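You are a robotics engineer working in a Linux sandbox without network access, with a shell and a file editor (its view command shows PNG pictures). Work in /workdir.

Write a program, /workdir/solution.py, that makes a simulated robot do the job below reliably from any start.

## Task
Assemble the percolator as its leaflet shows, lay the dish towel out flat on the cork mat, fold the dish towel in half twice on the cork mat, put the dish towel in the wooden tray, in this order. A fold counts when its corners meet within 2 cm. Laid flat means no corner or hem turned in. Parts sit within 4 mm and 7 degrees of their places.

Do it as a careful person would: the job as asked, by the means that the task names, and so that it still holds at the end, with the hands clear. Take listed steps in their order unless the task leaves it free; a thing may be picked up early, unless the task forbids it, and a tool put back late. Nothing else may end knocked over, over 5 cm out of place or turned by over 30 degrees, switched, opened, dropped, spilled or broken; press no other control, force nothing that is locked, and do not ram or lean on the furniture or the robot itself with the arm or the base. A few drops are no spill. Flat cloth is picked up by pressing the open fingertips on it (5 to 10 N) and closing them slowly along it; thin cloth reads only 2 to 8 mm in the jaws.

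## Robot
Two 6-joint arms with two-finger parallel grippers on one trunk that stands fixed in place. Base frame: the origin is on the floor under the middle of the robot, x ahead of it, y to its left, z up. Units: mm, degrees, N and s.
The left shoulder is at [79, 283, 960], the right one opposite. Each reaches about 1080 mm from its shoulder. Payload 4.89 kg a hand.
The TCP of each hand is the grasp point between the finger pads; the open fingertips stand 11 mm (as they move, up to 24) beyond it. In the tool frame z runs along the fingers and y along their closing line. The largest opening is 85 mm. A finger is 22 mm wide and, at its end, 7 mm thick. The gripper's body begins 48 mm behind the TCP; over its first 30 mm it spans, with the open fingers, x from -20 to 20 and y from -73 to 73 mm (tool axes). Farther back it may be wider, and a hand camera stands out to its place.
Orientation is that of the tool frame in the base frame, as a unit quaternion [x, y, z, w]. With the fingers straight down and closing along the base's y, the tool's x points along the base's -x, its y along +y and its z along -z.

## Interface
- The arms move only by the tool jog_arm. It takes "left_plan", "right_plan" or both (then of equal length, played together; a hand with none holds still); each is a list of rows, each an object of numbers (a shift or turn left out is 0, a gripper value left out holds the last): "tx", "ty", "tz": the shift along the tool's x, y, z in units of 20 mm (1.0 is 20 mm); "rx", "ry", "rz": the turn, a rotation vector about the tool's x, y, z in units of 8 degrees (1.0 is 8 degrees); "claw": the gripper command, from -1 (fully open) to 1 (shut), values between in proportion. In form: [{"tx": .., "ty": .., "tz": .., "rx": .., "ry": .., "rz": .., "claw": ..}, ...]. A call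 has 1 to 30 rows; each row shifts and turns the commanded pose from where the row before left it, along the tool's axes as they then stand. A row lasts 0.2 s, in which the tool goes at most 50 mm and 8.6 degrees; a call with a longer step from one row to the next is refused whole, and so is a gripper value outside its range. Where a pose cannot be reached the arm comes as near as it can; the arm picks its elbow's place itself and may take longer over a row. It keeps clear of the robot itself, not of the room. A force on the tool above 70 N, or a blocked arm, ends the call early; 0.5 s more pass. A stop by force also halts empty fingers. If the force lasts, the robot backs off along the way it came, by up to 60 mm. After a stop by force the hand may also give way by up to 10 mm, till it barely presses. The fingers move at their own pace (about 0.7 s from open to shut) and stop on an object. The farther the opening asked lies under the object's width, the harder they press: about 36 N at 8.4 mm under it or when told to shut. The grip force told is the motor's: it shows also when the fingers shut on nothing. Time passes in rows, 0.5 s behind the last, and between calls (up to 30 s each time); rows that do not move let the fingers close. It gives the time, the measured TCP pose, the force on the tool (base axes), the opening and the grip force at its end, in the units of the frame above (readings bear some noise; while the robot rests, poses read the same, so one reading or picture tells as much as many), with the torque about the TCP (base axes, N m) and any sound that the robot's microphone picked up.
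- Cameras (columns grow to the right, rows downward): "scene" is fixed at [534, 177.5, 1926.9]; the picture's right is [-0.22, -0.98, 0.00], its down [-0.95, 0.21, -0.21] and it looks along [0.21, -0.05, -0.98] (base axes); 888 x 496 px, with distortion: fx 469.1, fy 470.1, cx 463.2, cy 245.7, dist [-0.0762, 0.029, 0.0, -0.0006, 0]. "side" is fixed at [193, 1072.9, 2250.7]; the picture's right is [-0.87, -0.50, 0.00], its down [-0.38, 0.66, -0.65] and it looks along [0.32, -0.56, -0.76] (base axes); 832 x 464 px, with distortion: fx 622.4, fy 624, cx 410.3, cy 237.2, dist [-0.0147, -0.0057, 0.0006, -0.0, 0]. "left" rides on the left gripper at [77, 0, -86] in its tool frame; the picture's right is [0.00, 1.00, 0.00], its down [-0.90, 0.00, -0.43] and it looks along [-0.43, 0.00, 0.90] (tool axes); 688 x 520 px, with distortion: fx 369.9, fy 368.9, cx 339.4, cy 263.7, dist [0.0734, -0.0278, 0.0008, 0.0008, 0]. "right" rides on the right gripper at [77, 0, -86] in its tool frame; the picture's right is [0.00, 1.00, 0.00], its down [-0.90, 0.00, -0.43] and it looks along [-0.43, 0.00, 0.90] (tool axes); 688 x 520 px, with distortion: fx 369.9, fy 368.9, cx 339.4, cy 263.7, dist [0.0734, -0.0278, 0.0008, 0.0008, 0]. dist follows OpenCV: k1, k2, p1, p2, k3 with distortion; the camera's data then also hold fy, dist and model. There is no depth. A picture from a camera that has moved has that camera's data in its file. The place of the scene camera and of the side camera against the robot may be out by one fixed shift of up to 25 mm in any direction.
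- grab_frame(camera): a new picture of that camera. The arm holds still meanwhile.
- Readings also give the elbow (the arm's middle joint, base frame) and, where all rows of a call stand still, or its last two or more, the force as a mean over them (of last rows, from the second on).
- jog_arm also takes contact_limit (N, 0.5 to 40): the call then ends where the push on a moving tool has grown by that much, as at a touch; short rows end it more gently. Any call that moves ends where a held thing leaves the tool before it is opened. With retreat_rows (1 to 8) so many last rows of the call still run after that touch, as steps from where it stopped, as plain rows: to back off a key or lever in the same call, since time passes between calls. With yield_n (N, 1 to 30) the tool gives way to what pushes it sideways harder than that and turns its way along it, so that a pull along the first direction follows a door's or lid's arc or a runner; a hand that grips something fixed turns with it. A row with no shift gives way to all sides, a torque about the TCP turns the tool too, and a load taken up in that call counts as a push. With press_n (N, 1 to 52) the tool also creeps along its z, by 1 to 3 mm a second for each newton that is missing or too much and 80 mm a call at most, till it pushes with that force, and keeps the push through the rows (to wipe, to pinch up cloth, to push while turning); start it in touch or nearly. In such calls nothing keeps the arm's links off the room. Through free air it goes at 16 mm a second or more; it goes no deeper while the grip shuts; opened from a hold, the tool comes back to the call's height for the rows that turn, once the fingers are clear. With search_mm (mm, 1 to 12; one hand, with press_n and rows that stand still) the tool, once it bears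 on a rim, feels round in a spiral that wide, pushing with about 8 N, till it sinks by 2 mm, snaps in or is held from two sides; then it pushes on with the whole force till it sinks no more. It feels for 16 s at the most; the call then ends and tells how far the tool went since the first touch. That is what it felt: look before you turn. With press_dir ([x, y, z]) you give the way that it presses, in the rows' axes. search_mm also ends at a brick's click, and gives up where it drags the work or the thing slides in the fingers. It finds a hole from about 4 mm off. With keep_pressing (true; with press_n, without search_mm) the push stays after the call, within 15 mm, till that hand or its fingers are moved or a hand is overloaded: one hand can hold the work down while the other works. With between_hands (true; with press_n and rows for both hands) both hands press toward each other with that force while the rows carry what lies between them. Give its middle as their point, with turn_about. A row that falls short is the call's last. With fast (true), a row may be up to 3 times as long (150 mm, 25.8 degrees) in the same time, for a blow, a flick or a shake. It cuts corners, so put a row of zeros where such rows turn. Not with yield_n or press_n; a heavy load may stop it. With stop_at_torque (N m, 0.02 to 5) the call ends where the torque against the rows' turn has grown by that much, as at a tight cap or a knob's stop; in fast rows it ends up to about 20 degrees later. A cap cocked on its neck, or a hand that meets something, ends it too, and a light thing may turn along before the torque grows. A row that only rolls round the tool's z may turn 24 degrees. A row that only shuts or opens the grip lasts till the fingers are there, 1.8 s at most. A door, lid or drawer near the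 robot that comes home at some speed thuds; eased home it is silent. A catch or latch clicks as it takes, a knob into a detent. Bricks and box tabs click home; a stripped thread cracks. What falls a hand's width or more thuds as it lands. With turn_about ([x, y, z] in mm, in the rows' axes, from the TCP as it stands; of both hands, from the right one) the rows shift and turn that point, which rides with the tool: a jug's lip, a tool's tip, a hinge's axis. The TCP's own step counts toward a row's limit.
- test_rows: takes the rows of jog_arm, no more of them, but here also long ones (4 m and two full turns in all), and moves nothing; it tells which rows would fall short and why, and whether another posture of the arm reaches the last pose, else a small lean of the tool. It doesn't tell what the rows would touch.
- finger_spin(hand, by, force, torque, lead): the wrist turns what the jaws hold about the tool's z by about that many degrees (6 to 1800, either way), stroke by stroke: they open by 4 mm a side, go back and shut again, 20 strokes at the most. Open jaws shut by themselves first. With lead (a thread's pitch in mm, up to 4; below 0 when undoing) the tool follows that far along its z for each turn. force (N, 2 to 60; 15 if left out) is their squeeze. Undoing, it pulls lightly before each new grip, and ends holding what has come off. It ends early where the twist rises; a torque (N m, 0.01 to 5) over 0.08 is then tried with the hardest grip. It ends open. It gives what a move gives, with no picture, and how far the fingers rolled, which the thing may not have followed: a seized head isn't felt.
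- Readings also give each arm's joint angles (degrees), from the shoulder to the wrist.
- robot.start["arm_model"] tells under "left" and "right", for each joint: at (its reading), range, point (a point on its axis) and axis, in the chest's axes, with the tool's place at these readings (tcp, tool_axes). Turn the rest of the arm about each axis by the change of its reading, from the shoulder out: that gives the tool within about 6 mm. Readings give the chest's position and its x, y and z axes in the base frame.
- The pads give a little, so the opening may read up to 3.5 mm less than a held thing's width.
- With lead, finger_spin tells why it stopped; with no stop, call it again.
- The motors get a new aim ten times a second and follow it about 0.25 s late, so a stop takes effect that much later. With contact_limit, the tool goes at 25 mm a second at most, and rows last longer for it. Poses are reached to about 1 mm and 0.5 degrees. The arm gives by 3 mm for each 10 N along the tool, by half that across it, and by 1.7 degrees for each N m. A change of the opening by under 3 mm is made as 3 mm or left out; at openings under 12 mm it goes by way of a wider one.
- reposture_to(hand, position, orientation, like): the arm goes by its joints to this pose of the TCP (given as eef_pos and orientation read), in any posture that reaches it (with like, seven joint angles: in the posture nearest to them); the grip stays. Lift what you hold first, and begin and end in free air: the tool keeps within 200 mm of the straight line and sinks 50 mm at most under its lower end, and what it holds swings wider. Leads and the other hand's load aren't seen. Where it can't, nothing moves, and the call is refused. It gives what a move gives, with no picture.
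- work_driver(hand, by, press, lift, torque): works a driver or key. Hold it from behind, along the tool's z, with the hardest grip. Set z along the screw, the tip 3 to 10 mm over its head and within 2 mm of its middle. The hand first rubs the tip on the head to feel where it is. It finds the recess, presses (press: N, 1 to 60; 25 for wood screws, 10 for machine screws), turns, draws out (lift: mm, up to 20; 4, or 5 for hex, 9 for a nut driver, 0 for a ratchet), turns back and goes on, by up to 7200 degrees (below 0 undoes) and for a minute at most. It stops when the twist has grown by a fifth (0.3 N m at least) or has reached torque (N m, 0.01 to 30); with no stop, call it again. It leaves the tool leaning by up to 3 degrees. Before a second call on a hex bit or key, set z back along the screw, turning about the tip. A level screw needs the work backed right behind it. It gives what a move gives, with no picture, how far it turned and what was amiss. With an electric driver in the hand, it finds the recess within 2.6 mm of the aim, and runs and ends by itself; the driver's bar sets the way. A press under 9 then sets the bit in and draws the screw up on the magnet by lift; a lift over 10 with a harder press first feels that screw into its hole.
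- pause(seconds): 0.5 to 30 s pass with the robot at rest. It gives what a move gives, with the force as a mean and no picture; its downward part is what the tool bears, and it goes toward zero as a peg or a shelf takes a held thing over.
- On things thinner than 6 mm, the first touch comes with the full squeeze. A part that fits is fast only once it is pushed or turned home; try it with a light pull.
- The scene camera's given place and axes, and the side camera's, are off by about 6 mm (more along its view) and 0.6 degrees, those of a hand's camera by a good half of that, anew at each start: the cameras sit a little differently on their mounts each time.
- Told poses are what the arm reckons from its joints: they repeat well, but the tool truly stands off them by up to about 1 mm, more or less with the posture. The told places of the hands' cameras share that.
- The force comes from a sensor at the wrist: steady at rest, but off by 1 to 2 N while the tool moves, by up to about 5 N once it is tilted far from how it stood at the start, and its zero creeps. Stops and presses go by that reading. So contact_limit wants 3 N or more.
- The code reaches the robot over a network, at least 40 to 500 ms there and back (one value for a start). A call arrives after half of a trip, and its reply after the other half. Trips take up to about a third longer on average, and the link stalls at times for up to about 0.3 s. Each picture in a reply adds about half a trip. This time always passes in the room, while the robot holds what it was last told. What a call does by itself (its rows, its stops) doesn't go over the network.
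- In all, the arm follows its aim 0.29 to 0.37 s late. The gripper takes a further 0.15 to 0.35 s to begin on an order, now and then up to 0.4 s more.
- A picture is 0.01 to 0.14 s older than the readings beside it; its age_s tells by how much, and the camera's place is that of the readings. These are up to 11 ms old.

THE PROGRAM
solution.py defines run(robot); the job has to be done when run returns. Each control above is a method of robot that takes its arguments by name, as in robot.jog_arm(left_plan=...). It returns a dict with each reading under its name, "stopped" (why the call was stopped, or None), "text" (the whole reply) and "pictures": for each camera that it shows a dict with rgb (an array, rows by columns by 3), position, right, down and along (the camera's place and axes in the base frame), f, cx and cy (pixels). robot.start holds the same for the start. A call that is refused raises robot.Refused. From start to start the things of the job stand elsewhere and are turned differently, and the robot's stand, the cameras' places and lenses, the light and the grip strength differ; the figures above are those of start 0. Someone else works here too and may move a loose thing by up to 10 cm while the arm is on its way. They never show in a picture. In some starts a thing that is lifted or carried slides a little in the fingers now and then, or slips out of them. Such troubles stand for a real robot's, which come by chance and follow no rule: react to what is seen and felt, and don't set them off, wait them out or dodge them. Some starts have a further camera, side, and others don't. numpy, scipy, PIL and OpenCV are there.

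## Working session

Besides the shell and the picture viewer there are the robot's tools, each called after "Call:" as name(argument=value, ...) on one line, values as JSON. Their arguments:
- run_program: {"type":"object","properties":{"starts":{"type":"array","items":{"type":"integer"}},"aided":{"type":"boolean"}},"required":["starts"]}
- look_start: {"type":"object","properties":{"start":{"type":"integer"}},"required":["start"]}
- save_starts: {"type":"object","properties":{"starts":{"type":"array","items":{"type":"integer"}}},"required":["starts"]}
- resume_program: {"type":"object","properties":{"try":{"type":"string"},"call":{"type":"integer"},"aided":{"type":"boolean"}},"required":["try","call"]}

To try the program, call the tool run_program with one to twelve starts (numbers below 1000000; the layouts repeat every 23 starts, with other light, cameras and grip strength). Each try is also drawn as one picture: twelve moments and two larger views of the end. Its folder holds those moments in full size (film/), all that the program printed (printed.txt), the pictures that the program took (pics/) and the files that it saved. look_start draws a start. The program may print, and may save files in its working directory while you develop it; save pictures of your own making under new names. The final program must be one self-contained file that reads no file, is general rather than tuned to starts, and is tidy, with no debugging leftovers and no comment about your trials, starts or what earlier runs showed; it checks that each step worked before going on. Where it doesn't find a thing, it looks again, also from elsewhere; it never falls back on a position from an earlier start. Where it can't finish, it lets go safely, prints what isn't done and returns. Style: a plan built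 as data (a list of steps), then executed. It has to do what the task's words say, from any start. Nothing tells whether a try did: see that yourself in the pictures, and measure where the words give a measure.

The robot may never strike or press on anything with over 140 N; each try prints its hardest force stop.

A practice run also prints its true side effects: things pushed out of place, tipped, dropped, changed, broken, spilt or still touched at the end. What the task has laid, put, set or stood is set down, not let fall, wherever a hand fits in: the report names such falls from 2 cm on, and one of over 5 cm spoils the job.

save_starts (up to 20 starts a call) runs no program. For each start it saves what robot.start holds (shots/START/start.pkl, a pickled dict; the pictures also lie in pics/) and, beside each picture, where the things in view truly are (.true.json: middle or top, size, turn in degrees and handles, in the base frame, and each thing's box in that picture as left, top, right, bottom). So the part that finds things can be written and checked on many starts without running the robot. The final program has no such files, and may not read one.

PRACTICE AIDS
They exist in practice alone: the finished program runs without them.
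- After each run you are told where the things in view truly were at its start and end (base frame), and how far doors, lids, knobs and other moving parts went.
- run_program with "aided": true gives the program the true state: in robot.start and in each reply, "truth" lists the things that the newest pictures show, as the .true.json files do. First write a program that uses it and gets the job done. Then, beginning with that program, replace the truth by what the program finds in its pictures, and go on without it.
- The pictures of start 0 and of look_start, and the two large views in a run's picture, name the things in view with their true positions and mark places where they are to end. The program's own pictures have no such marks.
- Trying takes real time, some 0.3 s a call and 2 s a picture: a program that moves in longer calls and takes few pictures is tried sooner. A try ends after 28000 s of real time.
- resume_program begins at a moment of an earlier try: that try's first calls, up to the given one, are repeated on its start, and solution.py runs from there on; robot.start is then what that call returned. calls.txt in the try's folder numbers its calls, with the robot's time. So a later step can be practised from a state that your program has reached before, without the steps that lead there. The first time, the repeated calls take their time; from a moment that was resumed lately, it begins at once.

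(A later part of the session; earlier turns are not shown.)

```bash
cd /workdir && cat p/25_part_sight.py p/30_arms.py p/40_table.py
```

```text
# ---------------------------------------------------------------- seeing the percolator's parts

def edge_field(shot, grid, z):
    """The edges seen from above, as strength (0 to 1) times exp(2i * direction), and what is in view."""
    colours, seen = shot.sample(grid.points(z), fingers_too=True)
    pixel = max(grid.step, (shot.pose()[0][2] - z) / shot.focal[0]) / grid.step
    logs = np.log(colours + 12)
    slopes = sum(part * pixel * ndimage.gaussian_filter(logs, (0.8 * pixel, 0.8 * pixel, 0), order=order)
                 for part, order in ((1, (1, 0, 0)), (1j, (0, 1, 0))))
    field = (slopes ** 2).sum(axis=2)
    strength = np.sqrt(np.abs(field)) + 1e-6
    seen = cv2.erode(seen.astype(np.uint8), grid.disc(2 * pixel * grid.step))
    return seen * field / (strength * (strength + 0.06)), seen.astype(np.float32)


def circle_scores(field, seen, step, radius):
    """For each place as a circle's middle: the edges along that circle, and the share of it in view."""
    reach = int(radius / step) + 2
    offsets = np.subtract(*np.meshgrid(np.arange(-reach, reach + 1), -1j * np.arange(-reach, reach + 1), indexing="ij"))
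    ring = np.maximum(0, 1 - np.abs(np.abs(offsets) - radius / step))
    ring /= ring.sum()
    facing_out = ring * np.exp(2j * np.angle(offsets))

    def summed(layer, weights):
        return cv2.filter2D(layer.astype(np.float32), -1, weights.astype(np.float32), borderType=cv2.BORDER_CONSTANT)

    return summed(field.real, facing_out.real) + summed(field.imag, facing_out.imag), summed(seen, ring)


def find_circles(shots, circles, base_z, middle, reach, step):
    """How well a stack of level circles (radius, height) fits within reach of a middle, and where."""
    margin = max(radius for radius, _ in circles) + 4
    grid = Grid(middle, reach + margin, reach + margin, step)
    edges, share = sum(np.array(circle_scores(*edge_field(shot, grid, base_z + height), step, radius))
                       for shot in shots for radius, height in circles)
    score = edges / np.maximum(share, 0.4 * len(shots) * len(circles))
    score[np.abs(grid.xy - middle[:2]).max(axis=2) > reach + margin / 2] = 0
    place = peak(score)
    return (0.0, middle) if place is None else (float(score.max()), grid.place(place))


# ---------------------------------------------------------------- the arms

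SHOULDER = {hand: np.array([60.0, 420.0 * side, 960.0]) for hand, side in SIDE.items()}
FINGERTIP = 23.0
FULL_OPENING = 85.0
UPPER_ARM, FOREARM, LONGEST_STRETCH, SHARPEST_BEND = 425.0, 392.0, 804.0, 269.0


def arm_plane(hand, place, frame):
    """For a tool pose: the bearing of the arm's plane, the arm's stretch in it and the wrist's bend."""
    wrist = place - 242 * frame[:, 2] - SHOULDER[hand]
    bearing = angle_of(wrist) + SIDE[hand] * np.degrees(np.arcsin(min(1.0, 133.5 / np.hypot(*wrist[:2]))))
    onward = unit(np.cross(frame[:, 2], heading(bearing + 90)))
    forearm_end = wrist - 100 * onward
    out, up = forearm_end @ heading(bearing), forearm_end[2]
    stretch = np.hypot(out, up)
    elbow = np.arccos(np.clip((stretch ** 2 + FOREARM ** 2 - UPPER_ARM ** 2) / (2 * stretch * FOREARM), -1, 1))
    return bearing, stretch, np.degrees(np.arctan2(out, up) + elbow + np.arctan2(onward[2], onward @ heading(bearing)))


def by_fingertips(point, frame, opening=0.0):
    """The tool pose that has the fingertips at this point; they draw back as they open."""
    return point - (FINGERTIP - 12 * (opening / FULL_OPENING) ** 3) * frame[:, 2], frame


def within_reach(hand, place, frame):
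    """The pose, tipped about the fingertips toward the shoulder as little as the arm's length asks."""
    toward = angle_of(SHOULDER[hand] - place + 242 * frame[:, 2])
    for angle in range(51):
        pose = by_fingertips(place + FINGERTIP * frame[:, 2], lean(frame, toward, angle))
        if arm_plane(hand, *pose)[1] <= LONGEST_STRETCH:
            return pose
    raise Trouble(f"the {hand} hand cannot reach {np.round(place)}")


def pose_values(hand, place, frame):
    """A pose as place, lean and yaw, the yaw counted so that the wrist never rolls through its stop."""
    axis = np.cross(frame[:, 2], UP)
    swing = axis * np.arctan2(np.linalg.norm(axis), -frame[2, 2]) / max(np.linalg.norm(axis), 1e-9)
    yaw = angle_of(-Rotation.from_rotvec(-swing).apply(frame[:, 0]))
    bearing = arm_plane(hand, place, frame)[0]
    return [*place, *swing, bearing + wrap(yaw - bearing)]


def poses_along(keys, marks):
    """The places and turns at these fractional indices into a list of pose values."""
    values = np.stack([np.interp(marks, np.arange(len(keys)), column) for column in np.transpose(keys)], axis=1)
    yaws = Rotation.from_rotvec(np.outer(np.radians(values[:, 6]), UP))
    return values[:, :3], Rotation.from_rotvec(values[:, 3:6]) * yaws * Rotation.from_matrix(down())


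def steps_along(keys, marks):
    """The shifts and turns from each mark to the next, in the tool's axes."""
    places, turns = poses_along(keys, marks)
    back = turns[:-1].inv()
    return back.apply(np.diff(places, axis=0)), (back * turns[1:]).as_rotvec(degrees=True)


def claw(opening):
    return float(np.clip(1 - 2 * opening / FULL_OPENING, -1, 1))


class Arms:
    """Both arms, moved by poses in the base frame."""

    def __init__(self, robot):
        self.robot, self.state = robot, robot.start
        self.mounts = {camera: np.zeros(6) for camera in (*SIDE, "scene")}

    def place(self, hand):
        return np.array(self.state[hand + "_eef_pos"], float)

    def frame(self, hand):
        return Rotation.from_quat(self.state[hand + "_orientation"]).as_matrix()

    def opening(self, hand):
        return float(self.state[hand + "_width"])

    def shifted(self, hand, shift):
        return self.place(hand) + shift, self.frame(hand)

    def look(self, camera):
        shot = Shot(self.robot.grab_frame(camera=camera)["pictures"][camera], camera, self.mounts[camera])
        if camera in SIDE:
            shot.mask_fingers(self.opening(camera))
        return shot

    def jog(self, rows, **options):
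        """Plays rows for one hand or both; tells whether the robot cut the call short."""
        try:
            self.state = self.robot.jog_arm(**{hand + "_plan": plan for hand, plan in rows.items()}, **options)
        except self.robot.Refused as refusal:
            raise Trouble(f"a move was refused ({refusal})")
        note_state(self)
        return bool(self.state["stopped"])

    def move(self, ways, pace=45.0, ramp=1, rest=0, opening=None, contact=None, press=None, tries=4):
        """Takes each hand through its pose or list of poses, at pace mm a row.

        ramp rows ease the start and the end, and rest rows let things settle. With contact (N)
        the move ends at a touch, and the result tells whether it did. With press (N) the
        fingertips bear on what is under them all the way.
        """
        ways = {hand: way if isinstance(way, list) else [way] for hand, way in ways.items()}
        keys = {}
        for hand, way in ways.items():
            poses = [within_reach(hand, *pose) for pose in way]
            keys[hand] = [pose_values(hand, *pose) for pose in [self.shifted(hand, 0)] + poses]
        legs = len(next(iter(keys.values()))) - 1
        fine = np.linspace(0, legs, 20 * legs + 1)
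        costs = [np.linalg.norm(part, axis=1) / limit for values in keys.values()
                 for part, limit in zip(steps_along(values, fine), (pace, 8.2))]
        spent = np.concatenate([[0], np.cumsum(np.max(costs, axis=0) + 1e-6)])
        speeds = np.convolve(np.ones(int(np.ceil(spent[-1]))), np.ones(ramp))
        marks = np.interp(np.concatenate([[0], np.cumsum(speeds)]) / speeds.sum() * spent[-1], spent, fine)
        rows = {}
        for hand, values in keys.items():
            shifts, turns = steps_along(values, marks)
            numbers = np.vstack([np.zeros((3 if press else 0, 6)), np.hstack([shifts / 20, turns / 8]), np.zeros((rest, 6))])
            rows[hand] = [dict(zip(("tx", "ty", "tz", "rx", "ry", "rz"), row)) for row in numbers.tolist()]
            if opening is not None:
                rows[hand][0]["claw"] = claw(opening)
        options = {name: value for name, value in (("contact_limit", contact), ("press_n", press)) if value}
        for first in range(0, len(numbers), 30):
            if self.jog({hand: plan[first:first + 30] for hand, plan in rows.items()}, **options):
                if contact is not None:
                    return True
                if "left the tool" not in self.state["stopped"] or tries == 1:
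                    raise Trouble(f"a move was stopped ({self.state['stopped']})")
                places = {hand: poses_along(values, fine)[0] for hand, values in keys.items()}
                off = sum(np.linalg.norm(places[hand] - self.place(hand), axis=1) for hand in keys)
                leg = min(int(fine[np.argmin(off)]), legs - 1)
                rest_of_ways = {hand: way[leg:] for hand, way in ways.items()}
                return self.move(rest_of_ways, pace, ramp, rest, opening, None, press, tries - 1)
        for hand, values in keys.items():
            if np.linalg.norm(self.place(hand) - values[-1][:3]) > 25:
                raise Trouble(f"the {hand} hand fell short of {np.round(values[-1][:3])}")
        return False

    def grip(self, hands, opening):
        self.jog({hand: [{"claw": claw(opening)}] for hand in hands})

    def pinch(self, hands, force=8):
        """Presses the open fingertips on cloth and shuts them slowly along it."""
        for _ in range(4):
            opening = max(13.0, *(self.opening(hand) for hand in hands))
            stages = [*np.linspace(opening, 13, int(opening / 6))[1:], 0, 0, 0, 0]
            rows = [{"tx": 0.0}] + [{"claw": claw(stage), "tx": 0.002 * (-1) ** k} for k, stage in enumerate(stages)]
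            if not self.jog({hand: rows for hand in hands}, press_n=force):
                return

    def withdraw(self, height):
        """Draws hands that are below a height back along their fingers, then up to it."""
        ways = {}
        for hand in SIDE:
            place, frame = self.shifted(hand, -45 * self.frame(hand)[:, 2])
            if place[2] < height:
                ways[hand] = [(place, frame), (at(place, height), frame)]
        if ways:
            self.move(ways)


# ---------------------------------------------------------------- the table

MAT_SIZE, MAT_THICKNESS = (400.0, 560.0), 4.0
TRAY_SIZE, TRAY_RIM, TRAY_FLOOR = (285.0, 225.0), 35.0, 6.0
REACH_MIDDLE = np.array([790.0, 0.0])
LOOK_HEIGHT = 1090.0


def facing(hand, yaw=0.0):
    """Fingers down and closing toward the bearing yaw, the camera on the hand's own side."""
    return down(yaw - 90 * SIDE[hand])


class Table:
    """The work top with the cork mat and the tray, measured with the hand cameras."""

    def __init__(self, arms):
        self.arms = arms
        self.mat = self.mat_z = self.front = self.tray = None

    def overview(self, middle, height=LOOK_HEIGHT):
        """Two pictures from above, one from each side of a middle, as far as the arms reach across."""
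        x = np.clip(middle[0] - 20, 600, 840)
        self.arms.move({hand: (np.array([x, side * max(side * middle[1] + 128, -130), height]), facing(hand))
                        for hand, side in SIDE.items()}, rest=2, opening=FULL_OPENING)
        return [self.arms.look(hand) for hand in SIDE]

    def find_mat(self, shots, middle):
        grid = Grid(middle, 330, 480, 2.0)
        view = mosaic(shots, grid, self.mat_z)
        score, middle, bearing = find_rectangle(view, grid, MAT_SIZE, view.brown, view.green)
        note("mat", round(score, 2), middle, bearing, self.mat_z)
        if score < 0.3:
            raise Trouble("the cork mat is not in view")
        self.mat = Rectangle(middle, bearing, *MAT_SIZE)

    def find_front(self, shots):
        """The table's front edge: where its top ends between the mat and the robot."""
        grid = Grid(self.mat.middle - (MAT_SIZE[0] / 2 + 40, 0), 60, 200, 1.0)
        view = mosaic(shots, grid, self.mat_z - MAT_THICKNESS)
        rise = np.diff(view.green.mean(axis=1))
        row = int(np.argmax(ndimage.uniform_filter1d(rise, 5)))
        if rise[max(row - 4, 0):row + 5].sum() < 0.4:
            raise Trouble("the table's front edge is not in view")
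        self.front = grid.place([row + 0.5, 0])[0]
        note("front", self.front)

    def survey(self, attempt):
        """Finds the mat, then calibrates both hand cameras and the mat's height on its grain."""
        middle = REACH_MIDDLE + (0, (0, 120, -120)[attempt % 3])
        shots = self.overview(middle - (40, 0)) + self.overview(middle + (40, 0))
        agreement, self.mat_z = max(cork_height(*shots[k::2], middle) for k in (0, 1))
        note("cork", self.mat_z, agreement)
        if agreement < 0.3:
            raise Trouble("no cork is in view")
        self.find_mat(shots, middle)
        for yaw, tilt, distance in ((-55, 0, 270), (0, 22, 270), (0, -15, 330), (55, 0, 270)):
            self.arms.move({hand: viewpoint(at(self.mat.middle + (-60, 190 * side), self.mat_z),
                                            ahead(yaw * side, tilt), distance) for hand, side in SIDE.items()}, rest=2)
            shots += [self.arms.look(hand) for hand in SIDE]
        self.mat_z = calibrate(shots, self.arms.mounts, self.mat.middle, self.mat_z)
        self.find_mat(shots, self.mat.middle)
        self.find_front(shots)
        self.tray = self.find_tray()

    def find_tray(self):
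        """The rim of the tray beside the mat."""
        rim = self.mat_z - MAT_THICKNESS + TRAY_RIM
        middle = self.mat.middle - (20, (MAT_SIZE[1] + TRAY_SIZE[1]) / 2 + 30)
        for shift in ((0, 0), (-60, -80), (60, -80), (0, 0)):
            target = at(middle + shift, rim)
            self.arms.move({"right": viewpoint(target + (25, 0, 0), ahead(0, 18), 380)}, rest=2, opening=FULL_OPENING)
            grid = Grid(target, 260, 260, 2.0)
            view = Layers(self.arms.look("right"), grid, rim)
            wood = view.seen & ~view.green & (view.yellow > -0.3) & (self.mat.beyond(grid.xy) > 8)
            score, found, bearing = find_rectangle(view, grid, TRAY_SIZE, wood, view.seen & ~wood)
            note("tray", round(score, 2), found, bearing)
            if score > 0.5 and gap(found, target) < 50:
                return Rectangle(found, bearing, *TRAY_SIZE)
            if score > 0.3:
                middle = found - shift
        raise Trouble("the wooden tray was not found")
```

```bash
cd /workdir && cat p/45_percolator.py; cat ed.py; ls x; cat x/*.py
```

```text
# ---------------------------------------------------------------- assembling the percolator

@dataclass(frozen=True)
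class Part:
    """A round part: its edges as (radius, height), the neck it is gripped by and how high it sits in the pot."""
    name: str
    circles: tuple
    height: float
    neck: float = 0.0
    grip_depth: float = 0.0
    play: float = 12.0
    seat: float = 0.0


POT = Part("coffee pot", ((43, 114.5), (40.7, 115)), 115)
STEM = Part("pump stem", ((37, 2), (37, 2), (4, 126.3)), 128, 8, 26, seat=4)
BASKET = Part("coffee basket", ((4.5, 36), (29.1, 36.2), (26.3, 35.7)), 36, 13, 16, play=7, seat=76)
SPREADER = Part("spreader plate", ((4.6, 12), (29.1, 2.5)), 12, 15, 8.5, seat=112)
LID = Part("coffee pot lid", ((45, 8.3), (37, 21), (12, 35.5)), 39, 24, 13, seat=109)
PARTS = (STEM, BASKET, SPREADER, LID)
STEM_TOP = ((4, 126.3), (8.3, 72.8))
CARRY_HEIGHT = 145.0


class Percolator:
    """Finding the parts and fitting them, with the left hand."""

    def __init__(self, arms, table):
        self.arms, self.table = arms, table
        self.pot = None
        self.way_back = []

    @property
    def top(self):
        return self.table.mat_z - MAT_THICKNESS

    @property
    def middle(self):
        return self.table.mat.middle + (-10, 420)

    def move(self, way, **options):
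        return self.arms.move({"left": way}, **options)

    def risen(self, height=CARRY_HEIGHT + FINGERTIP + 15):
        """The present pose, raised to where the fingers pass over everything."""
        return self.arms.shifted("left", max(0, self.top + height - self.arms.place("left")[2]) * UP)

    # -- looking

    def look_round(self, middle):
        shots = []
        for x in (-70, 80):
            self.move([self.risen(), viewpoint(at(middle + (x, 0), self.top), ahead(0, -12), 400)],
                      rest=2, opening=FULL_OPENING)
            shots.append(self.arms.look("left"))
        return shots

    @staticmethod
    def locate(shots, circles, near, reach, least=0.35):
        """Where a stack of circles stands, at the height of 'near' and within reach of it; else None."""
        score, place = find_circles(shots, circles, near[2], near, reach, 1.0) if reach > 10 else (1.0, near)
        if score > 0.8 * least:
            score, place = find_circles(shots, circles, near[2], place, min(reach, 8), 0.3)
        note("  locate", circles[0], round(score, 2), place)
        return at(place, near[2]) if score > least else None

    def find_pot(self):
        """Finds the pot; gives the pictures that show it and the table round it."""
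        for shift in ((0, 0), (40, -120), (40, 120)):
            shots = self.look_round(self.middle + shift)
            self.pot = self.locate(shots, POT.circles, at(self.middle + shift, self.top), 260, 0.45)
            if self.pot is not None:
                return shots
        raise Trouble("the coffee pot was not found")

    def in_pot(self, part):
        """Where the part's foot is, if it is seen on the pot; two slanting views give its height."""
        shots, bearing = [], arm_plane("left", self.pot, down())[0]
        place = self.pot + (part.seat + part.height + 75) * UP
        for yaw in (-45, 45):
            self.move([self.risen(), (place, down(bearing + yaw))], rest=2, opening=FULL_OPENING)
            shots.append(self.arms.look("left"))
        circles = STEM_TOP if part is STEM else part.circles
        heights = self.top + part.seat + np.arange(-1.5, 10, 1.5)
        fits = [(*find_circles(shots, circles, z, self.pot, 8, 0.4), z) for z in heights]
        score, place, z = max(fits, key=lambda fit: fit[0])
        note("  in pot", np.array([f[0] for f in fits]) * 100, place - self.pot[:2], z - self.top - part.seat)
        note_parts(self.arms, part, "done")
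        return at(place, z) if score > 0.42 else None

    def sits(self, part, foot):
        return foot is not None and foot[2] - self.top - part.seat < 2 and gap(foot, self.pot) < 9

    def find(self, part):
        """Where the part's foot is, on the table, on the mat or on the pot."""
        shots = self.find_pot()
        foot = self.locate(shots, part.circles, at(self.middle, self.top), 260, 0.55)
        note_parts(self.arms, part, "round")
        if foot is not None and gap(foot, self.pot) > 50:
            return at(foot, self.table.mat_z if self.table.mat.beyond(foot) < 0 else self.top)
        foot = self.in_pot(part)
        if foot is None:
            raise Trouble(f"the {part.name} was not found")
        return foot

    # -- handling

    @staticmethod
    def holding(part, foot, frame):
        """The tool pose that has a part by its neck."""
        return by_fingertips(foot + (part.height - part.grip_depth) * UP, frame)

    def holds(self, part):
        return abs(self.arms.opening("left") - part.neck) < 2.5

    def frames(self, part, foot):
        """The tool frames for taking a part and for fitting it, tipped alike and no more than reach asks."""
        def reaches(point, frame):
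            poses = (self.holding(part, point + z * UP, frame) for z in (0, self.top + CARRY_HEIGHT - point[2]))
            return all(arm_plane("left", *pose)[1] < LONGEST_STRETCH - 4 for pose in poses)

        bearing = arm_plane("left", self.pot, down())[0]
        distance = gap(foot, self.pot)
        toward_pot = np.clip(angle_of(self.pot - foot), -130, 130) if distance > 50 else bearing
        for tilt in range(16 if 50 < distance < 100 and part is not STEM else 0, 41, 2):
            for yaw in np.linspace(toward_pot, bearing, 5):
                if reaches(foot, ahead(yaw, tilt)) and reaches(self.pot, ahead(bearing, tilt)):
                    return ahead(yaw, tilt), ahead(bearing, tilt)
        raise Trouble(f"the {part.name} is out of reach")

    def take(self, part, foot):
        """Grips the part by its neck; gives where its foot is, and the frame in which to fit it."""
        circles = STEM_TOP if part is STEM and gap(foot, self.pot) < 50 else part.circles
        for _ in range(4):
            frame, fitting = self.frames(part, foot)
            place, _ = self.holding(part, foot + (part.grip_depth + 28) * UP - 8 * at(frame[:, 0], 0), frame)
            self.move([self.risen(), (at(place, max(self.risen()[0][2], place[2])), frame), (place, frame)],
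                      opening=part.neck + 14, rest=2)
            expected, foot = foot, self.locate([self.arms.look("left")], circles, foot, 30, 0.45)
            note_parts(self.arms, part, "hover")
            if foot is None:
                raise Trouble(f"the {part.name} is no longer where it was seen")
            if gap(foot, expected) < 4:
                break
        self.move(self.holding(part, foot + (part.grip_depth + 8) * UP, frame), opening=part.neck + part.play, rest=1)
        place, _ = self.holding(part, foot, frame)
        if self.move((place, frame), contact=5) and self.arms.place("left")[2] > place[2] + 6:
            raise Trouble(f"the fingers met something above the {part.name}'s neck")
        self.arms.grip(["left"], max(0, part.neck - 9))
        if not self.holds(part):
            raise Trouble(f"the fingers missed the {part.name}")
        self.way_back = [self.arms.shifted("left", (self.top + CARRY_HEIGHT - foot[2]) * UP), self.arms.shifted("left", 0)]
        return foot, fitting

    def sink(self, search=None):
        """Presses gently along the upright till the held part sinks no further."""
        press = {"press_n": 5, "press_dir": (-UP @ self.arms.frame("left")).tolist()}
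        if search:
            self.arms.jog({"left": [{"tx": 0.0}] * 4}, **{**press, "press_n": 8}, search_mm=search)
        for _ in range(6):
            before = self.arms.place("left")[2]
            self.arms.jog({"left": [{"tx": 0.0}] * 5}, **press)
            if before - self.arms.place("left")[2] < 1:
                return

    def insert(self, part, offset, frame):
        """Brings the held part, whose foot lies at offset in the tool's axes, to its seat; tells if it got there."""
        def foot():
            return self.arms.place("left") + self.arms.frame("left") @ offset

        def carrying(point, height):
            return at(point, self.top + height) - frame @ offset, frame

        self.move([self.arms.shifted("left", (self.top + CARRY_HEIGHT - foot()[2]) * UP),
                   carrying(self.pot + (0, 80, 0), CARRY_HEIGHT)], pace=35, ramp=3, rest=2)
        note_parts(self.arms, part, "beside")
        if not self.holds(part):
            raise Trouble(f"the {part.name} slipped out of the fingers")
        shots = [self.arms.look("left")]
        held, pot = self.locate(shots, part.circles, foot(), 25, 0.3), self.locate(shots, POT.circles, self.pot, 120)
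        if held is None or pot is None:
            raise Trouble(f"the {part.name} in the fingers, or the pot, is not seen")
        offset = (held - self.arms.place("left")) @ self.arms.frame("left")
        note("  offset", offset)
        self.pot = goal = pot
        if part in (BASKET, SPREADER):
            tip = self.locate(shots, STEM_TOP, pot + STEM.seat * UP, 6, 0.3)
            goal = pot if tip is None else tip
        entry = (POT.height if part in (STEM, LID) else STEM.seat + STEM.height) + 4
        self.move([carrying(goal, CARRY_HEIGHT), carrying(goal, entry)], pace=25, ramp=2, rest=1)
        for _ in range(3):
            note("  off", (goal - foot())[:2])
            if gap(goal, foot()) > 0.4:
                self.move(self.arms.shifted("left", at(goal - foot(), 0)), rest=1)
        note_parts(self.arms, part, "over")
        self.move(self.arms.shifted("left", (self.top + part.seat - 3 - foot()[2]) * UP), contact=4)
        for search in (None, 3, 5):
            if not self.holds(part):
                raise Trouble(f"the {part.name} slipped out of the fingers")
            self.sink(search)
            above = foot()[2] - self.top - part.seat
            note("  above", round(above, 1), (goal - foot())[:2])
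            if above < 2:
                break
        return above < 8

    def fit(self, part, attempt):
        foot = self.find(part)
        if self.sits(part, foot):
            return
        foot, frame = self.take(part, foot)
        offset = (foot - self.arms.place("left")) @ self.arms.frame("left")
        if not any(self.insert(part, offset, frame) for _ in range(3)):
            raise Trouble(f"the {part.name} would not go in")
        self.way_back = []
        self.arms.grip(["left"], part.neck + 7)
        if not self.sits(part, self.in_pot(part)):
            raise Trouble(f"the {part.name} does not sit in its place")

    def let_go(self):
        """Puts back a part that is still held, and lifts the hand clear."""
        if self.way_back and any(self.holds(part) for part in PARTS):
            above, (place, frame) = self.way_back
            self.move([self.risen(above[0][2] - self.top), above, (place + 12 * UP, frame)], pace=30, ramp=2)
            self.move((place - 6 * UP, frame), contact=4)
        self.way_back = []
        self.arms.grip(["left"], min(FULL_OPENING, self.arms.opening("left") + 8))
        self.move(self.risen())
def sub(path, old, new, count=1):
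    s=open(path).read(); assert old in s, (path, old[:60]); open(path,'w').write(s.replace(old,new,count))
def between(path, a, b, new):
    s=open(path).read(); i=s.index(a); j=s.index(b,i) if b else len(s); open(path,'w').write(s[:i]+new+s[j:])
H,N,SH,TS,PS,A,TB,P,T,PL=['p/'+f for f in ('00_head.py','01_note.py','10_shot.py','20_towel_sight.py','25_part_sight.py','30_arms.py','40_table.py','45_percolator.py','50_towel.py','60_plan.py')]
base.py
e1.py
e2.py
e3.py
e4.py
e5.py
e6.py
e7.py
e8.py
loop.py
once.py
perc.py
tw.py


def corners(arms):
    for t in arms.state.get('truth', []):
        if t['name'] == 'dish towel': return np.array(t['own_corners'])

def setup(robot, mat=(810.4, 38.7), left=(-.2, .3, -.1, -1.4, -3.3, -4.8), right=(0, -.2, -.2, -.9, .8, -2.1)):
    arms = Arms(robot); table = Table(arms); towel = Towel(arms, table)
    arms.mounts['left'][:] = left; arms.mounts['right'][:] = right
    table.mat = Rectangle(np.array(mat), 0, *MAT_SIZE); table.mat_z = 743.8; table.front = 589.0
    return arms, table, towel

def rub(arms, shifts, force, pace=10.0, spin=0):
    n = int(np.ceil(max([abs(spin) / 6] + [np.linalg.norm(s) / pace for s in shifts.values()])))
    rows = {}
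    for h, s in shifts.items():
        rows[h] = [{"tx": 0.0}] * 2
        for k in range(n):
            fr = turn(UP, spin * k / n) @ arms.frame(h)
            rows[h].append({**dict(zip(("tx", "ty", "tz"), (np.asarray(s, float) @ fr / n / 20).tolist())), "rz": -spin / n / 8})
        rows[h].append({"tx": 0.0})
    arms.jog(rows, press_n=force)

def run(robot):
    import traceback, os
    if os.path.exists('/workdir/queue.txt'):
        Q = open('/workdir/queue.txt').read().split('\n')
        if Q[0]: V.update(eval(Q[0])); open('/workdir/queue.txt', 'w').write('\n'.join(Q[1:])); note('STEP', V)
    try: experiment(robot)
    except Exception: note('EXC', traceback.format_exc())

def experiment(robot):
    try: note(open('/workdir/mk.sh').read()[:10])
    except Exception as e: note('no file', e)
    arms, table, towel = setup(robot)
    z = table.mat_z
    arms.move({'left': (np.array([640., 400, 1050]), facing('left'))})
    c = np.array([783., 0])
    fr = down(0)
    def touch(p, w, fr=fr):
        arms.move({'right': [(at(p, z + 120), fr), (at(p, z + 45), fr)]}, opening=w)
        arms.move({'right': (at(p, z + 27), fr)}, pace=15)
    touch(c + (-10, 0), 80); note_towel(arms, 'touch')
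    rub(arms, {'right': (-70, 0, 0)}, 8); note_towel(arms, 'dragged 8N')
    rub(arms, {'right': (0, -50, 0)}, 3); note_towel(arms, 'dragged 3N')
    rub(arms, {'right': (60, 50, 0)}, 15); note_towel(arms, 'dragged 15N')
    arms.move({'right': arms.shifted('right', 80 * UP)}); note_towel(arms, 'lifted'); arms.look('right')
    for w, f in ((80, 10), (65, 20)):
        touch(c + (25, 45), w); arms.pinch(['right'], f); note_towel(arms, f'pinch {w} {f}'); arms.look('right')
        arms.move({'right': arms.shifted('right', 30 * UP)}); note_towel(arms, 'up'); arms.look('right')
        arms.move({'right': arms.shifted('right', -28 * UP)})
        arms.smooth_open({'right': np.zeros(3)}, w, 4); note_towel(arms, 'opened')
        arms.move({'right': arms.shifted('right', 80 * UP)}); arms.look('right')

def experiment(robot):
    arms, table, towel = setup(robot)
    z = table.mat_z
    arms.move({'left': (np.array([640., 400, 1050]), facing('left'))})
    def touch(p, w, fr):
        arms.move({'right': [(at(p, z + 120), fr), (at(p, z + 45), fr)]}, opening=w)
        arms.move({'right': (at(p, z + 20), fr)}, pace=15)
    c = np.array([778., 0])
    touch(c, 85, down(0)); note_towel(arms, 'touch')
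    rub(arms, {'right': (-30, -60, 0)}, 3, spin=90); note_towel(arms, 'turned')
    arms.move({'right': arms.shifted('right', 80 * UP)})
    arms.move({'right': viewpoint(at((750, -60), z), ahead(0, 18), 300)}, rest=2); arms.look('right')
    C = corners(arms); edge = np.median(C[:, 0])
    touch((edge + 45, -60), 85, down(0))
    rub(arms, {'right': (552 - edge, 0, 0)}, 3); note_towel(arms, 'dragged')
    arms.move({'right': arms.shifted('right', 80 * UP)})
    arms.move({'left': viewpoint(at((570, -40), z), ahead(-75, 45), 250), 'right': (np.array([480., -60, 850]), towel.held('right', 60))}, rest=2, opening=60); arms.look('left'); note_towel(arms, 'over')
    fr = towel.held('right', 90)
    arms.move({'right': (np.array([500., -45, 735]), fr)}); arms.look('right'); note(arms.state['right_joint angles'], arms.state['right_elbow'])
    arms.move({'right': (np.array([552., -45, 735]), fr)}, pace=20); arms.look('left')
    arms.grip(['right'], 0); note_towel(arms, 'gripped'); arms.look('left')
    arms.move({'right': [(np.array([600., -45, 850]), towel.held('right', 60)), (np.array([720., -45, 1000]), towel.held('right', 20))]}, pace=25, ramp=3, rest=3); note_towel(arms, 'hung')
    arms.move({'left': viewpoint(at((720, -45), 880), ahead(-50, 55), 330)}, rest=2); arms.look('left')
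    floor = 746; y = -383 + 15
    def P(x, h, tilt): return by_fingertips(np.array([x, y, floor + h]), towel.held('right', tilt))
    arms.move({'right': P(895, 240, 15)}, pace=25, ramp=4, rest=3); note_towel(arms, 'over tray')
    arms.move({'right': [P(895, 200, 15), P(870, 170, 20), P(735, 35, 40), P(705, 12, 45)]}, pace=25, ramp=2); note_towel(arms, 'laid')
    arms.move({'left': viewpoint(at((790, -383), 750), ahead(-65, 40), 420)}, rest=2); arms.look('left')
    arms.move({'right': arms.shifted('right', 3 * UP)}, opening=22, rest=3)
    fr = arms.frame('right')
    arms.move({'right': [arms.shifted('right', -35 * fr[:, 2]), arms.shifted('right', -35 * fr[:, 2] + 100 * UP)]}, pace=20)
    arms.move({"right": viewpoint(at((800, -383), floor), ahead(0, 18), 330)}, rest=2, opening=FULL_OPENING); arms.look('right'); note_towel(arms, 'stowed')

def experiment(robot):
    arms, table, towel = setup(robot)
    towel.lay_by_near_edge(towel.view())
    towel.fold_once(0); towel.fold_again(0); towel.stow(0)

def experiment(robot):
    arms, table, towel = setup(robot)
    arms.move({h: (np.array([600., s * 100, 900]), facing(h)) for h, s in SIDE.items()}, opening=64)
    def test(ways):
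        P = {}
        for hand, poses in ways.items():
            keys = [pose_values(hand, *p) for p in [arms.shifted(hand, 0)] + poses]
            sh, tu = steps_along(keys, np.linspace(0, len(poses), 6 * len(poses) + 1))
            P[hand + '_plan'] = [dict(zip(("tx", "ty", "tz", "rx", "ry", "rz"), r)) for r in np.hstack([sh / 20, tu / 8]).tolist()]
        return robot.test_rows(**P)
    for y in (0, -55):
        for tilt, inward in ((80, 0), (70, 0), (60, 0), (75, 8), (70, 8), (70, 15), (65, 22)):
            W = {}
            for h, s in SIDE.items():
                tips = np.array([588., y + s * 81, 742]); f = towel.held(h, tilt, inward)
                W[h] = [by_fingertips(tips + (-45, 0, 75), towel.held(h, 45, inward)), by_fingertips(tips - 40 * f[:, 2], f), by_fingertips(tips, f)]
            r = test(W)
            note(y, tilt, inward, [round(max(arm_plane(h, *p)[2] for p in W[h])) for h in W], r['text'][:250].replace('\n', ' '))

def experiment(robot):
    arms, table, towel = setup(robot)
    towel.spot = np.array([767., -50]); towel.open_side = 1
    towel.fold_again(0); note_towel(arms, 'done')

def experiment(robot):
    arms, table, towel = setup(robot, mat=(810.4, -10), left=MOUNT[:6], right=MOUNT[6:12])
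    seen = towel.view()
    c = towel.ends(seen.corners(), near=False)['left']
    arms.move({'left': viewpoint(at(c, 746), ahead(-60, 30), 150), 'right': (np.array([700., -250, 1000]), facing('right'))}, rest=2); arms.look('left')
    arms.move({'left': (at(c, 900), facing('left'))})
    towel.pinch({'left': (c + (-60, -60), 135)}, 40)
    top = np.array([800., 40, 1150])
    arms.move({'left': [arms.shifted('left', 100 * UP), (top, towel.held('left', 50, 30))], 'right': [arms.shifted('right', 0), towel.level_view('right', top - 70 * UP, 35, 220)]}, rest=3)
    def looks(tag):
        note_towel(arms, tag)
        for a, roll in ((35, 0), (75, -60)):
            arms.move({'right': towel.level_view('right', top - 70 * UP, a, 220), 'left': (top, turn(UP, roll) @ towel.held('left', 50, 30))}, rest=2); arms.look('right')
    looks('hung')
    arms.move({'right': towel.level_view('right', top - 70 * UP, 35, 400), 'left': (top, towel.held('left', 50, 30))}, rest=2)
    def row(v): return dict(zip(('tx', 'ty', 'tz'), (np.asarray(v, float) @ arms.frame('left') / 20).tolist()))
    arms.jog({'left': [row(140 * UP), row(-140 * UP)] * 4 + [row((0, 0, 0))] * 3}, fast=True)
    looks('shaken')
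    towel.let_go()

MOUNT = [-0.2, -0.2, -0.2, -0.5, 0.8, -7.9, 0.3, -0.1, 0.2, 1.7, 4.8, 0.6, 743.6]

def experiment(robot):
    arms, table, towel = setup(robot, mat=(809.4, -9.5), left=MOUNT[:6], right=MOUNT[6:12])
    def state(tag):
        seen = towel.view(); c = towel.ends(seen.corners(), near=False)['left']
        note('  MISS', tag, np.linalg.norm(seen.outline - c, axis=1).min().round(1), corners(arms)[3][:2] - c)
        return c
    out = heading(45)[:2]
    def stroke(c, force):
        hold = c - 200 * out; z = table.mat_z
        P = lambda p, h, f: by_fingertips(at(p, z + h), f)
        fl, fr = down(-45), down(60)
        arms.move({'left': [P(c - 45 * out, 120, fl), P(c - 45 * out, 30, fl)], 'right': [P(hold, 120, fr), P(hold, 30, fr)]}, opening=0)
        arms.move({'left': P(c - 45 * out, 10, fl), 'right': P(hold, 4, fr)}, pace=15)
        arms.jog({'right': [{'tx': 0.0}] * 6}, press_n=15, keep_pressing=True)
        arms.move({'left': P(c + 15 * out, 4, fl)}, pace=6, press=force)
        arms.move({h: arms.shifted(h, 100 * UP) for h in SIDE})
    def nip(c, deep, opening):
        towel.pinch({'left': (c - deep * out, 135)}, opening)
        arms.move({'left': arms.shifted('left', 15 * UP + at(15 * out, 0))})
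        arms.move({'left': arms.shifted('left', -12 * UP + at(8 * out, 0))})
        arms.grip(['left'], 40)
        arms.move({'left': arms.shifted('left', 100 * UP)})
    c = state('start')
    for name, op in (('stroke4', lambda c: stroke(c, 4)), ('nip', lambda c: nip(c, 32, 30)), ('stroke8', lambda c: stroke(c, 8))):
        try: op(c)
        except Trouble as e: note('TROUBLE', e); towel.let_go()
        c = state(name)
MOUNT = [-0.2, -0.2, -0.2, -0.5, 0.8, -7.9, 0.3, -0.1, 0.2, 1.7, 4.8, 0.6, 743.6]

def experiment(robot):
    arms, table, towel = setup(robot, mat=(809.4, -9.5), left=MOUNT[:6], right=MOUNT[6:12])
    towel.view()
    out = heading(45)[:2]
    def look(tag):
        c = corners(arms)[3]
        arms.move({'left': viewpoint(c, ahead(0, 10), 190)}, rest=2, opening=70); arms.look('left')
        C = corners(arms); note('  AFTER', tag, C[3], np.linalg.norm(C[3] - C[1]).round(), np.linalg.norm(C[3] - C[0]).round(), np.linalg.norm(C[3] - C[2]).round())
        return C[3][:2]
    d = look('start')
    for deep, opening in ((0, 18), (0, 26), (3, 22), (-3, 24), (6, 30), (0, 34)):
        try: towel.pinch({'left': (d - deep * out, 135)}, opening)
        except Trouble as e: note('TROUBLE', e)
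        note('  width', arms.opening('left'))
        arms.smooth_open({'left': at(out, 0)}, 30)
        arms.move({'left': arms.shifted('left', 60 * UP)})
        d = look((deep, opening))
MOUNT = [-0.2, -0.2, -0.2, -0.5, 0.8, -7.9, 0.3, -0.1, 0.2, 1.7, 4.8, 0.6, 743.6]


def run(robot):
    import traceback
    V.update(limit=2900)
    try:
        plan = make_plan(Arms(robot))
        while not execute(plan):
            note("END DONE")
            plan = plan[-4:]
            for step in plan: step.failures = 0
        note("END")
    except Exception: note('EXC', traceback.format_exc())
V.update(limit=2400)


def run(robot):
    import traceback
    arms = Arms(robot); table = Table(arms); perc = Percolator(arms, table)
    try:
        table.survey(0)
        arms.move({"right": (np.array([600., -350, 1050]), down())})
        for part in PARTS:
            for k in range(3):
                note('STEP', part.name, k)
                try:
                    perc.fit(part, k); break
                except Trouble as e:
                    note('TROUBLE', e)
                    perc.let_go()
            else:
                break
    except Exception:
        note('EXC', traceback.format_exc())
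V.update(towel=1, limit=1900)
```

```bash
cd /workdir && cat t_off.py && python3 t_off.py 040; python3 t_off.py 039
```

```text
import glob,re,sys,ast,numpy as np
np.set_printoptions(linewidth=200)
for d in sorted(glob.glob(f'runs/{sys.argv[1]}_start*')):
    L=open(d+'/log.txt').read().split('\n'); step=None; views={}; cyc=[]
    for l in L:
        if l.startswith('STEP'):
            step={'lay':'L','put':'S'}.get(l.split()[1],'F2' if 'again' in l else 'F1' if 'fold' in l else None)
            if step=='L' and 'F1' in views: cyc.append(views); views={}
        if l.startswith('TOWEL view') and step and 'no truth' not in l: views.setdefault(step,[]).append(np.array(ast.literal_eval(l.split()[2]),float))
    cyc.append(views)
    for v in cyc:
        if 'F1' not in v or 'L' not in v: continue
        F=v['L'][-1]; H=v['F1'][-1]; s=1 if F[:,1].mean()>0 else -1
        # lead = bottom layer
        o=sorted(range(4),key=lambda k:(F[k,0]>F[:,0].mean(), s*F[k,1]>s*F[:,1].mean()))  # nearTop nearBot farTop farBot
        f=lambda v:str((v*[1,s,1]).astype(int).tolist()).replace(', ',',')
        out=[d[14:],'z',(F[o,2]-746).astype(int),'F1 n',f(H[o[1]]-H[o[0]]),'f',f(H[o[3]]-H[o[2]])]
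        if 'F2' in v and len(v['F2'])>1: Q=v['F2'][-1]; out+=['F2',*[f(Q[k]-Q[o[3]]) for k in (o[2],o[0],o[1])]]
        if 'S' in v and len(v['S'])>1: Q=v['S'][-1]; out+=['S',*[f(Q[k]-Q[o[3]]) for k in (o[2],o[0],o[1])]]
        print(*out)
109 z [-1 -1 -1 13] F1 n [5,10,0] f [6,4,-4]
110 z [ 1 -1 -1 -1] F1 n [7,4,-4] f [6,3,-2] F2 [-7,-3,1] [11,-3,0] [0,-2,7] S [1,2,2] [8,-17,0] [9,-6,5]
111 z [ 1 -1  0  2] F1 n [8,5,-3] f [6,5,-2] F2 [-5,-5,1] [10,-2,0] [0,-1,4] S [1,2,2] [8,-14,0] [10,-3,4]
117 z [-1 -1 -1  4] F1 n [4,5,-1] f [7,1,-3] F2 [-6,-2,3] [-4,-7,11] [-13,-10,7] S [2,3,2] [3,-1,11] [0,10,7]
120 z [-1  3 -1  0] F1 n [-7,4,-1] f [-8,2,-1] F2 [8,-2,2] [4,-1,6] [4,2,11] S [0,-8,1] [5,-6,6] [8,-5,8]
121 z [-1 -1  0  2] F1 n [7,2,0] f [8,3,-3] F2 [-7,-2,2] [7,-1,16] [-4,-1,10] S [5,-2,3] [11,-17,14] [9,-5,10]
122 z [-1 -1  3 -1] F1 n [-4,4,0] f [-7,2,-7] F2 [7,-1,4] [5,-4,8] [3,-1,9] S [1,-8,2] [6,-8,8] [7,-1,8]
123 z [-1 -1  0 -1] F1 n [-5,-1,-2] f [-4,2,-2] F2 [4,-2,2] [-6,-5,4] [-8,-7,8] S [0,-4,2] [4,4,4] [3,6,6]
124 z [-1 -1  1  0] F1 n [9,1,-2] f [6,2,-3] F2 [-7,-2,2] [11,-1,0] [-3,-2,6] S [-1,4,1] [6,-15,1] [5,0,5]
125 z [-1 -1 -1 10] F1 n [-14,3,0] f [-8,13,-7] F2 [8,0,1] [-2,-7,10] [1,-5,11] S [1,-8,0] [5,-4,11] [7,-5,11]
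110 z [ 2 -1 -1  0] F1 n [-27,35,-4] f [-28,11,0]
111 z [16 -1  2  0] F1 n [-12,-6,-17] f [-4,1,-3] F2 [4,0,2] [-2,1,4] [-1,1,14] S [2,-5,1] [8,-1,3] [10,-2,14]
112 z [ 1  2 -1  0] F1 n [-5,2,-3] f [-6,1,-1] F2 [6,0,1] [5,1,6] [3,4,13] S [0,-6,1] [6,-6,5] [8,-2,11]
113 z [ 3 -1 -1 -1] F1 n [-12,4,-5] f [-10,1,0] F2 [10,1,0] [6,4,7] [8,7,11] S [3,-11,0] [8,-9,6] [13,-11,8]
114 z [ 2  6  2 10] F1 n [-8,7,0] f [-9,2,-5] F2 [9,-2,3] [7,2,9] [5,8,17] S [0,-9,1] [9,-9,6] [14,-6,16]
115 z [ 1  1 -1  1] F1 n [-15,19,-2] f [-15,4,0] F2 [17,-3,0] [14,0,13] [21,17,16] S [0,-14,1] [9,-15,9] [27,-21,11]
116 z [ 1 -1  3 -1] F1 n [-9,3,-1] f [-2,2,-5] F2 [3,-1,3] [0,1,4] [4,3,5] S [1,-4,4] [6,-2,5] [9,-6,9]
118 z [ 4 -1  0 -1] F1 n [7,-2,-5] f [7,3,-3] F2 [-5,-3,2] [-3,-2,4] [-15,-6,5] S [1,2,3] [6,-1,5] [2,11,5]
119 z [ 1 -1  0  8] F1 n [7,3,-3] f [4,1,-2] F2 [-3,-1,2] [0,0,5] [-12,-1,5] S [0,0,2] [8,-6,2] [7,6,5]
120 z [-1 -1 -1 -1] F1 n [-3,3,-2] f [-2,1,-1] F2 [2,-2,1] [-3,1,11] [-3,2,13]
121 z [10 -1  3 -1] F1 n [-8,3,-4] f [-10,-2,-5] F2 [12,3,2] [6,1,3] [6,4,5]
```

```bash
cd /workdir && cat t_st.py; python3 t_st.py 040 5; ls v | head
```

```text
from views import *
import sys,ast
ims=[]
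for run in sorted(glob.glob(f'runs/{sys.argv[1]}_*')):
    run=run[5:]; log=open(f'runs/{run}/log.txt').read(); m=np.array([float(x) for x in re.findall(r'calibrate \[(.*?)\]',log)[-1].split()])
    t=np.array([float(x) for x in re.findall(r'tray [\d.]+ \[(.*?)\]',log)[0].split()]); O=re.findall(r'  offset (-?\d+)\n',log)
    Cs=re.findall(r'TOWEL level.*?TOWEL view (\[\[.*?\]\])',log,re.S)
    fs=[f for f in pics(run,'right') if np.linalg.norm(np.array(json.load(open(f[:-4]+'.json'))['position'])-[t[0]-10,t[1]-57,1146])<8]
    for f,o,C in zip(fs,O+['']*9,Cs):
        g=S.Grid(t,140,110,.75); im=np.ascontiguousarray(shot(f,85,m[6:12]).sample(g.points(753))[0])*1.3
        for c in ast.literal_eval(C): cv2.circle(im,tuple(g.cell(c)[::-1].astype(int)),2,(0,255,255),-1)
        im=im[::-1,::-1].copy(); cv2.putText(im,f'{run[9:]} o{o}',(5,20),0,.7,(255,255,0),2); ims.append(im)
show(ims,int(sys.argv[2]),1500); print(len(ims))
9
a.png
leaf.png
m.png
```

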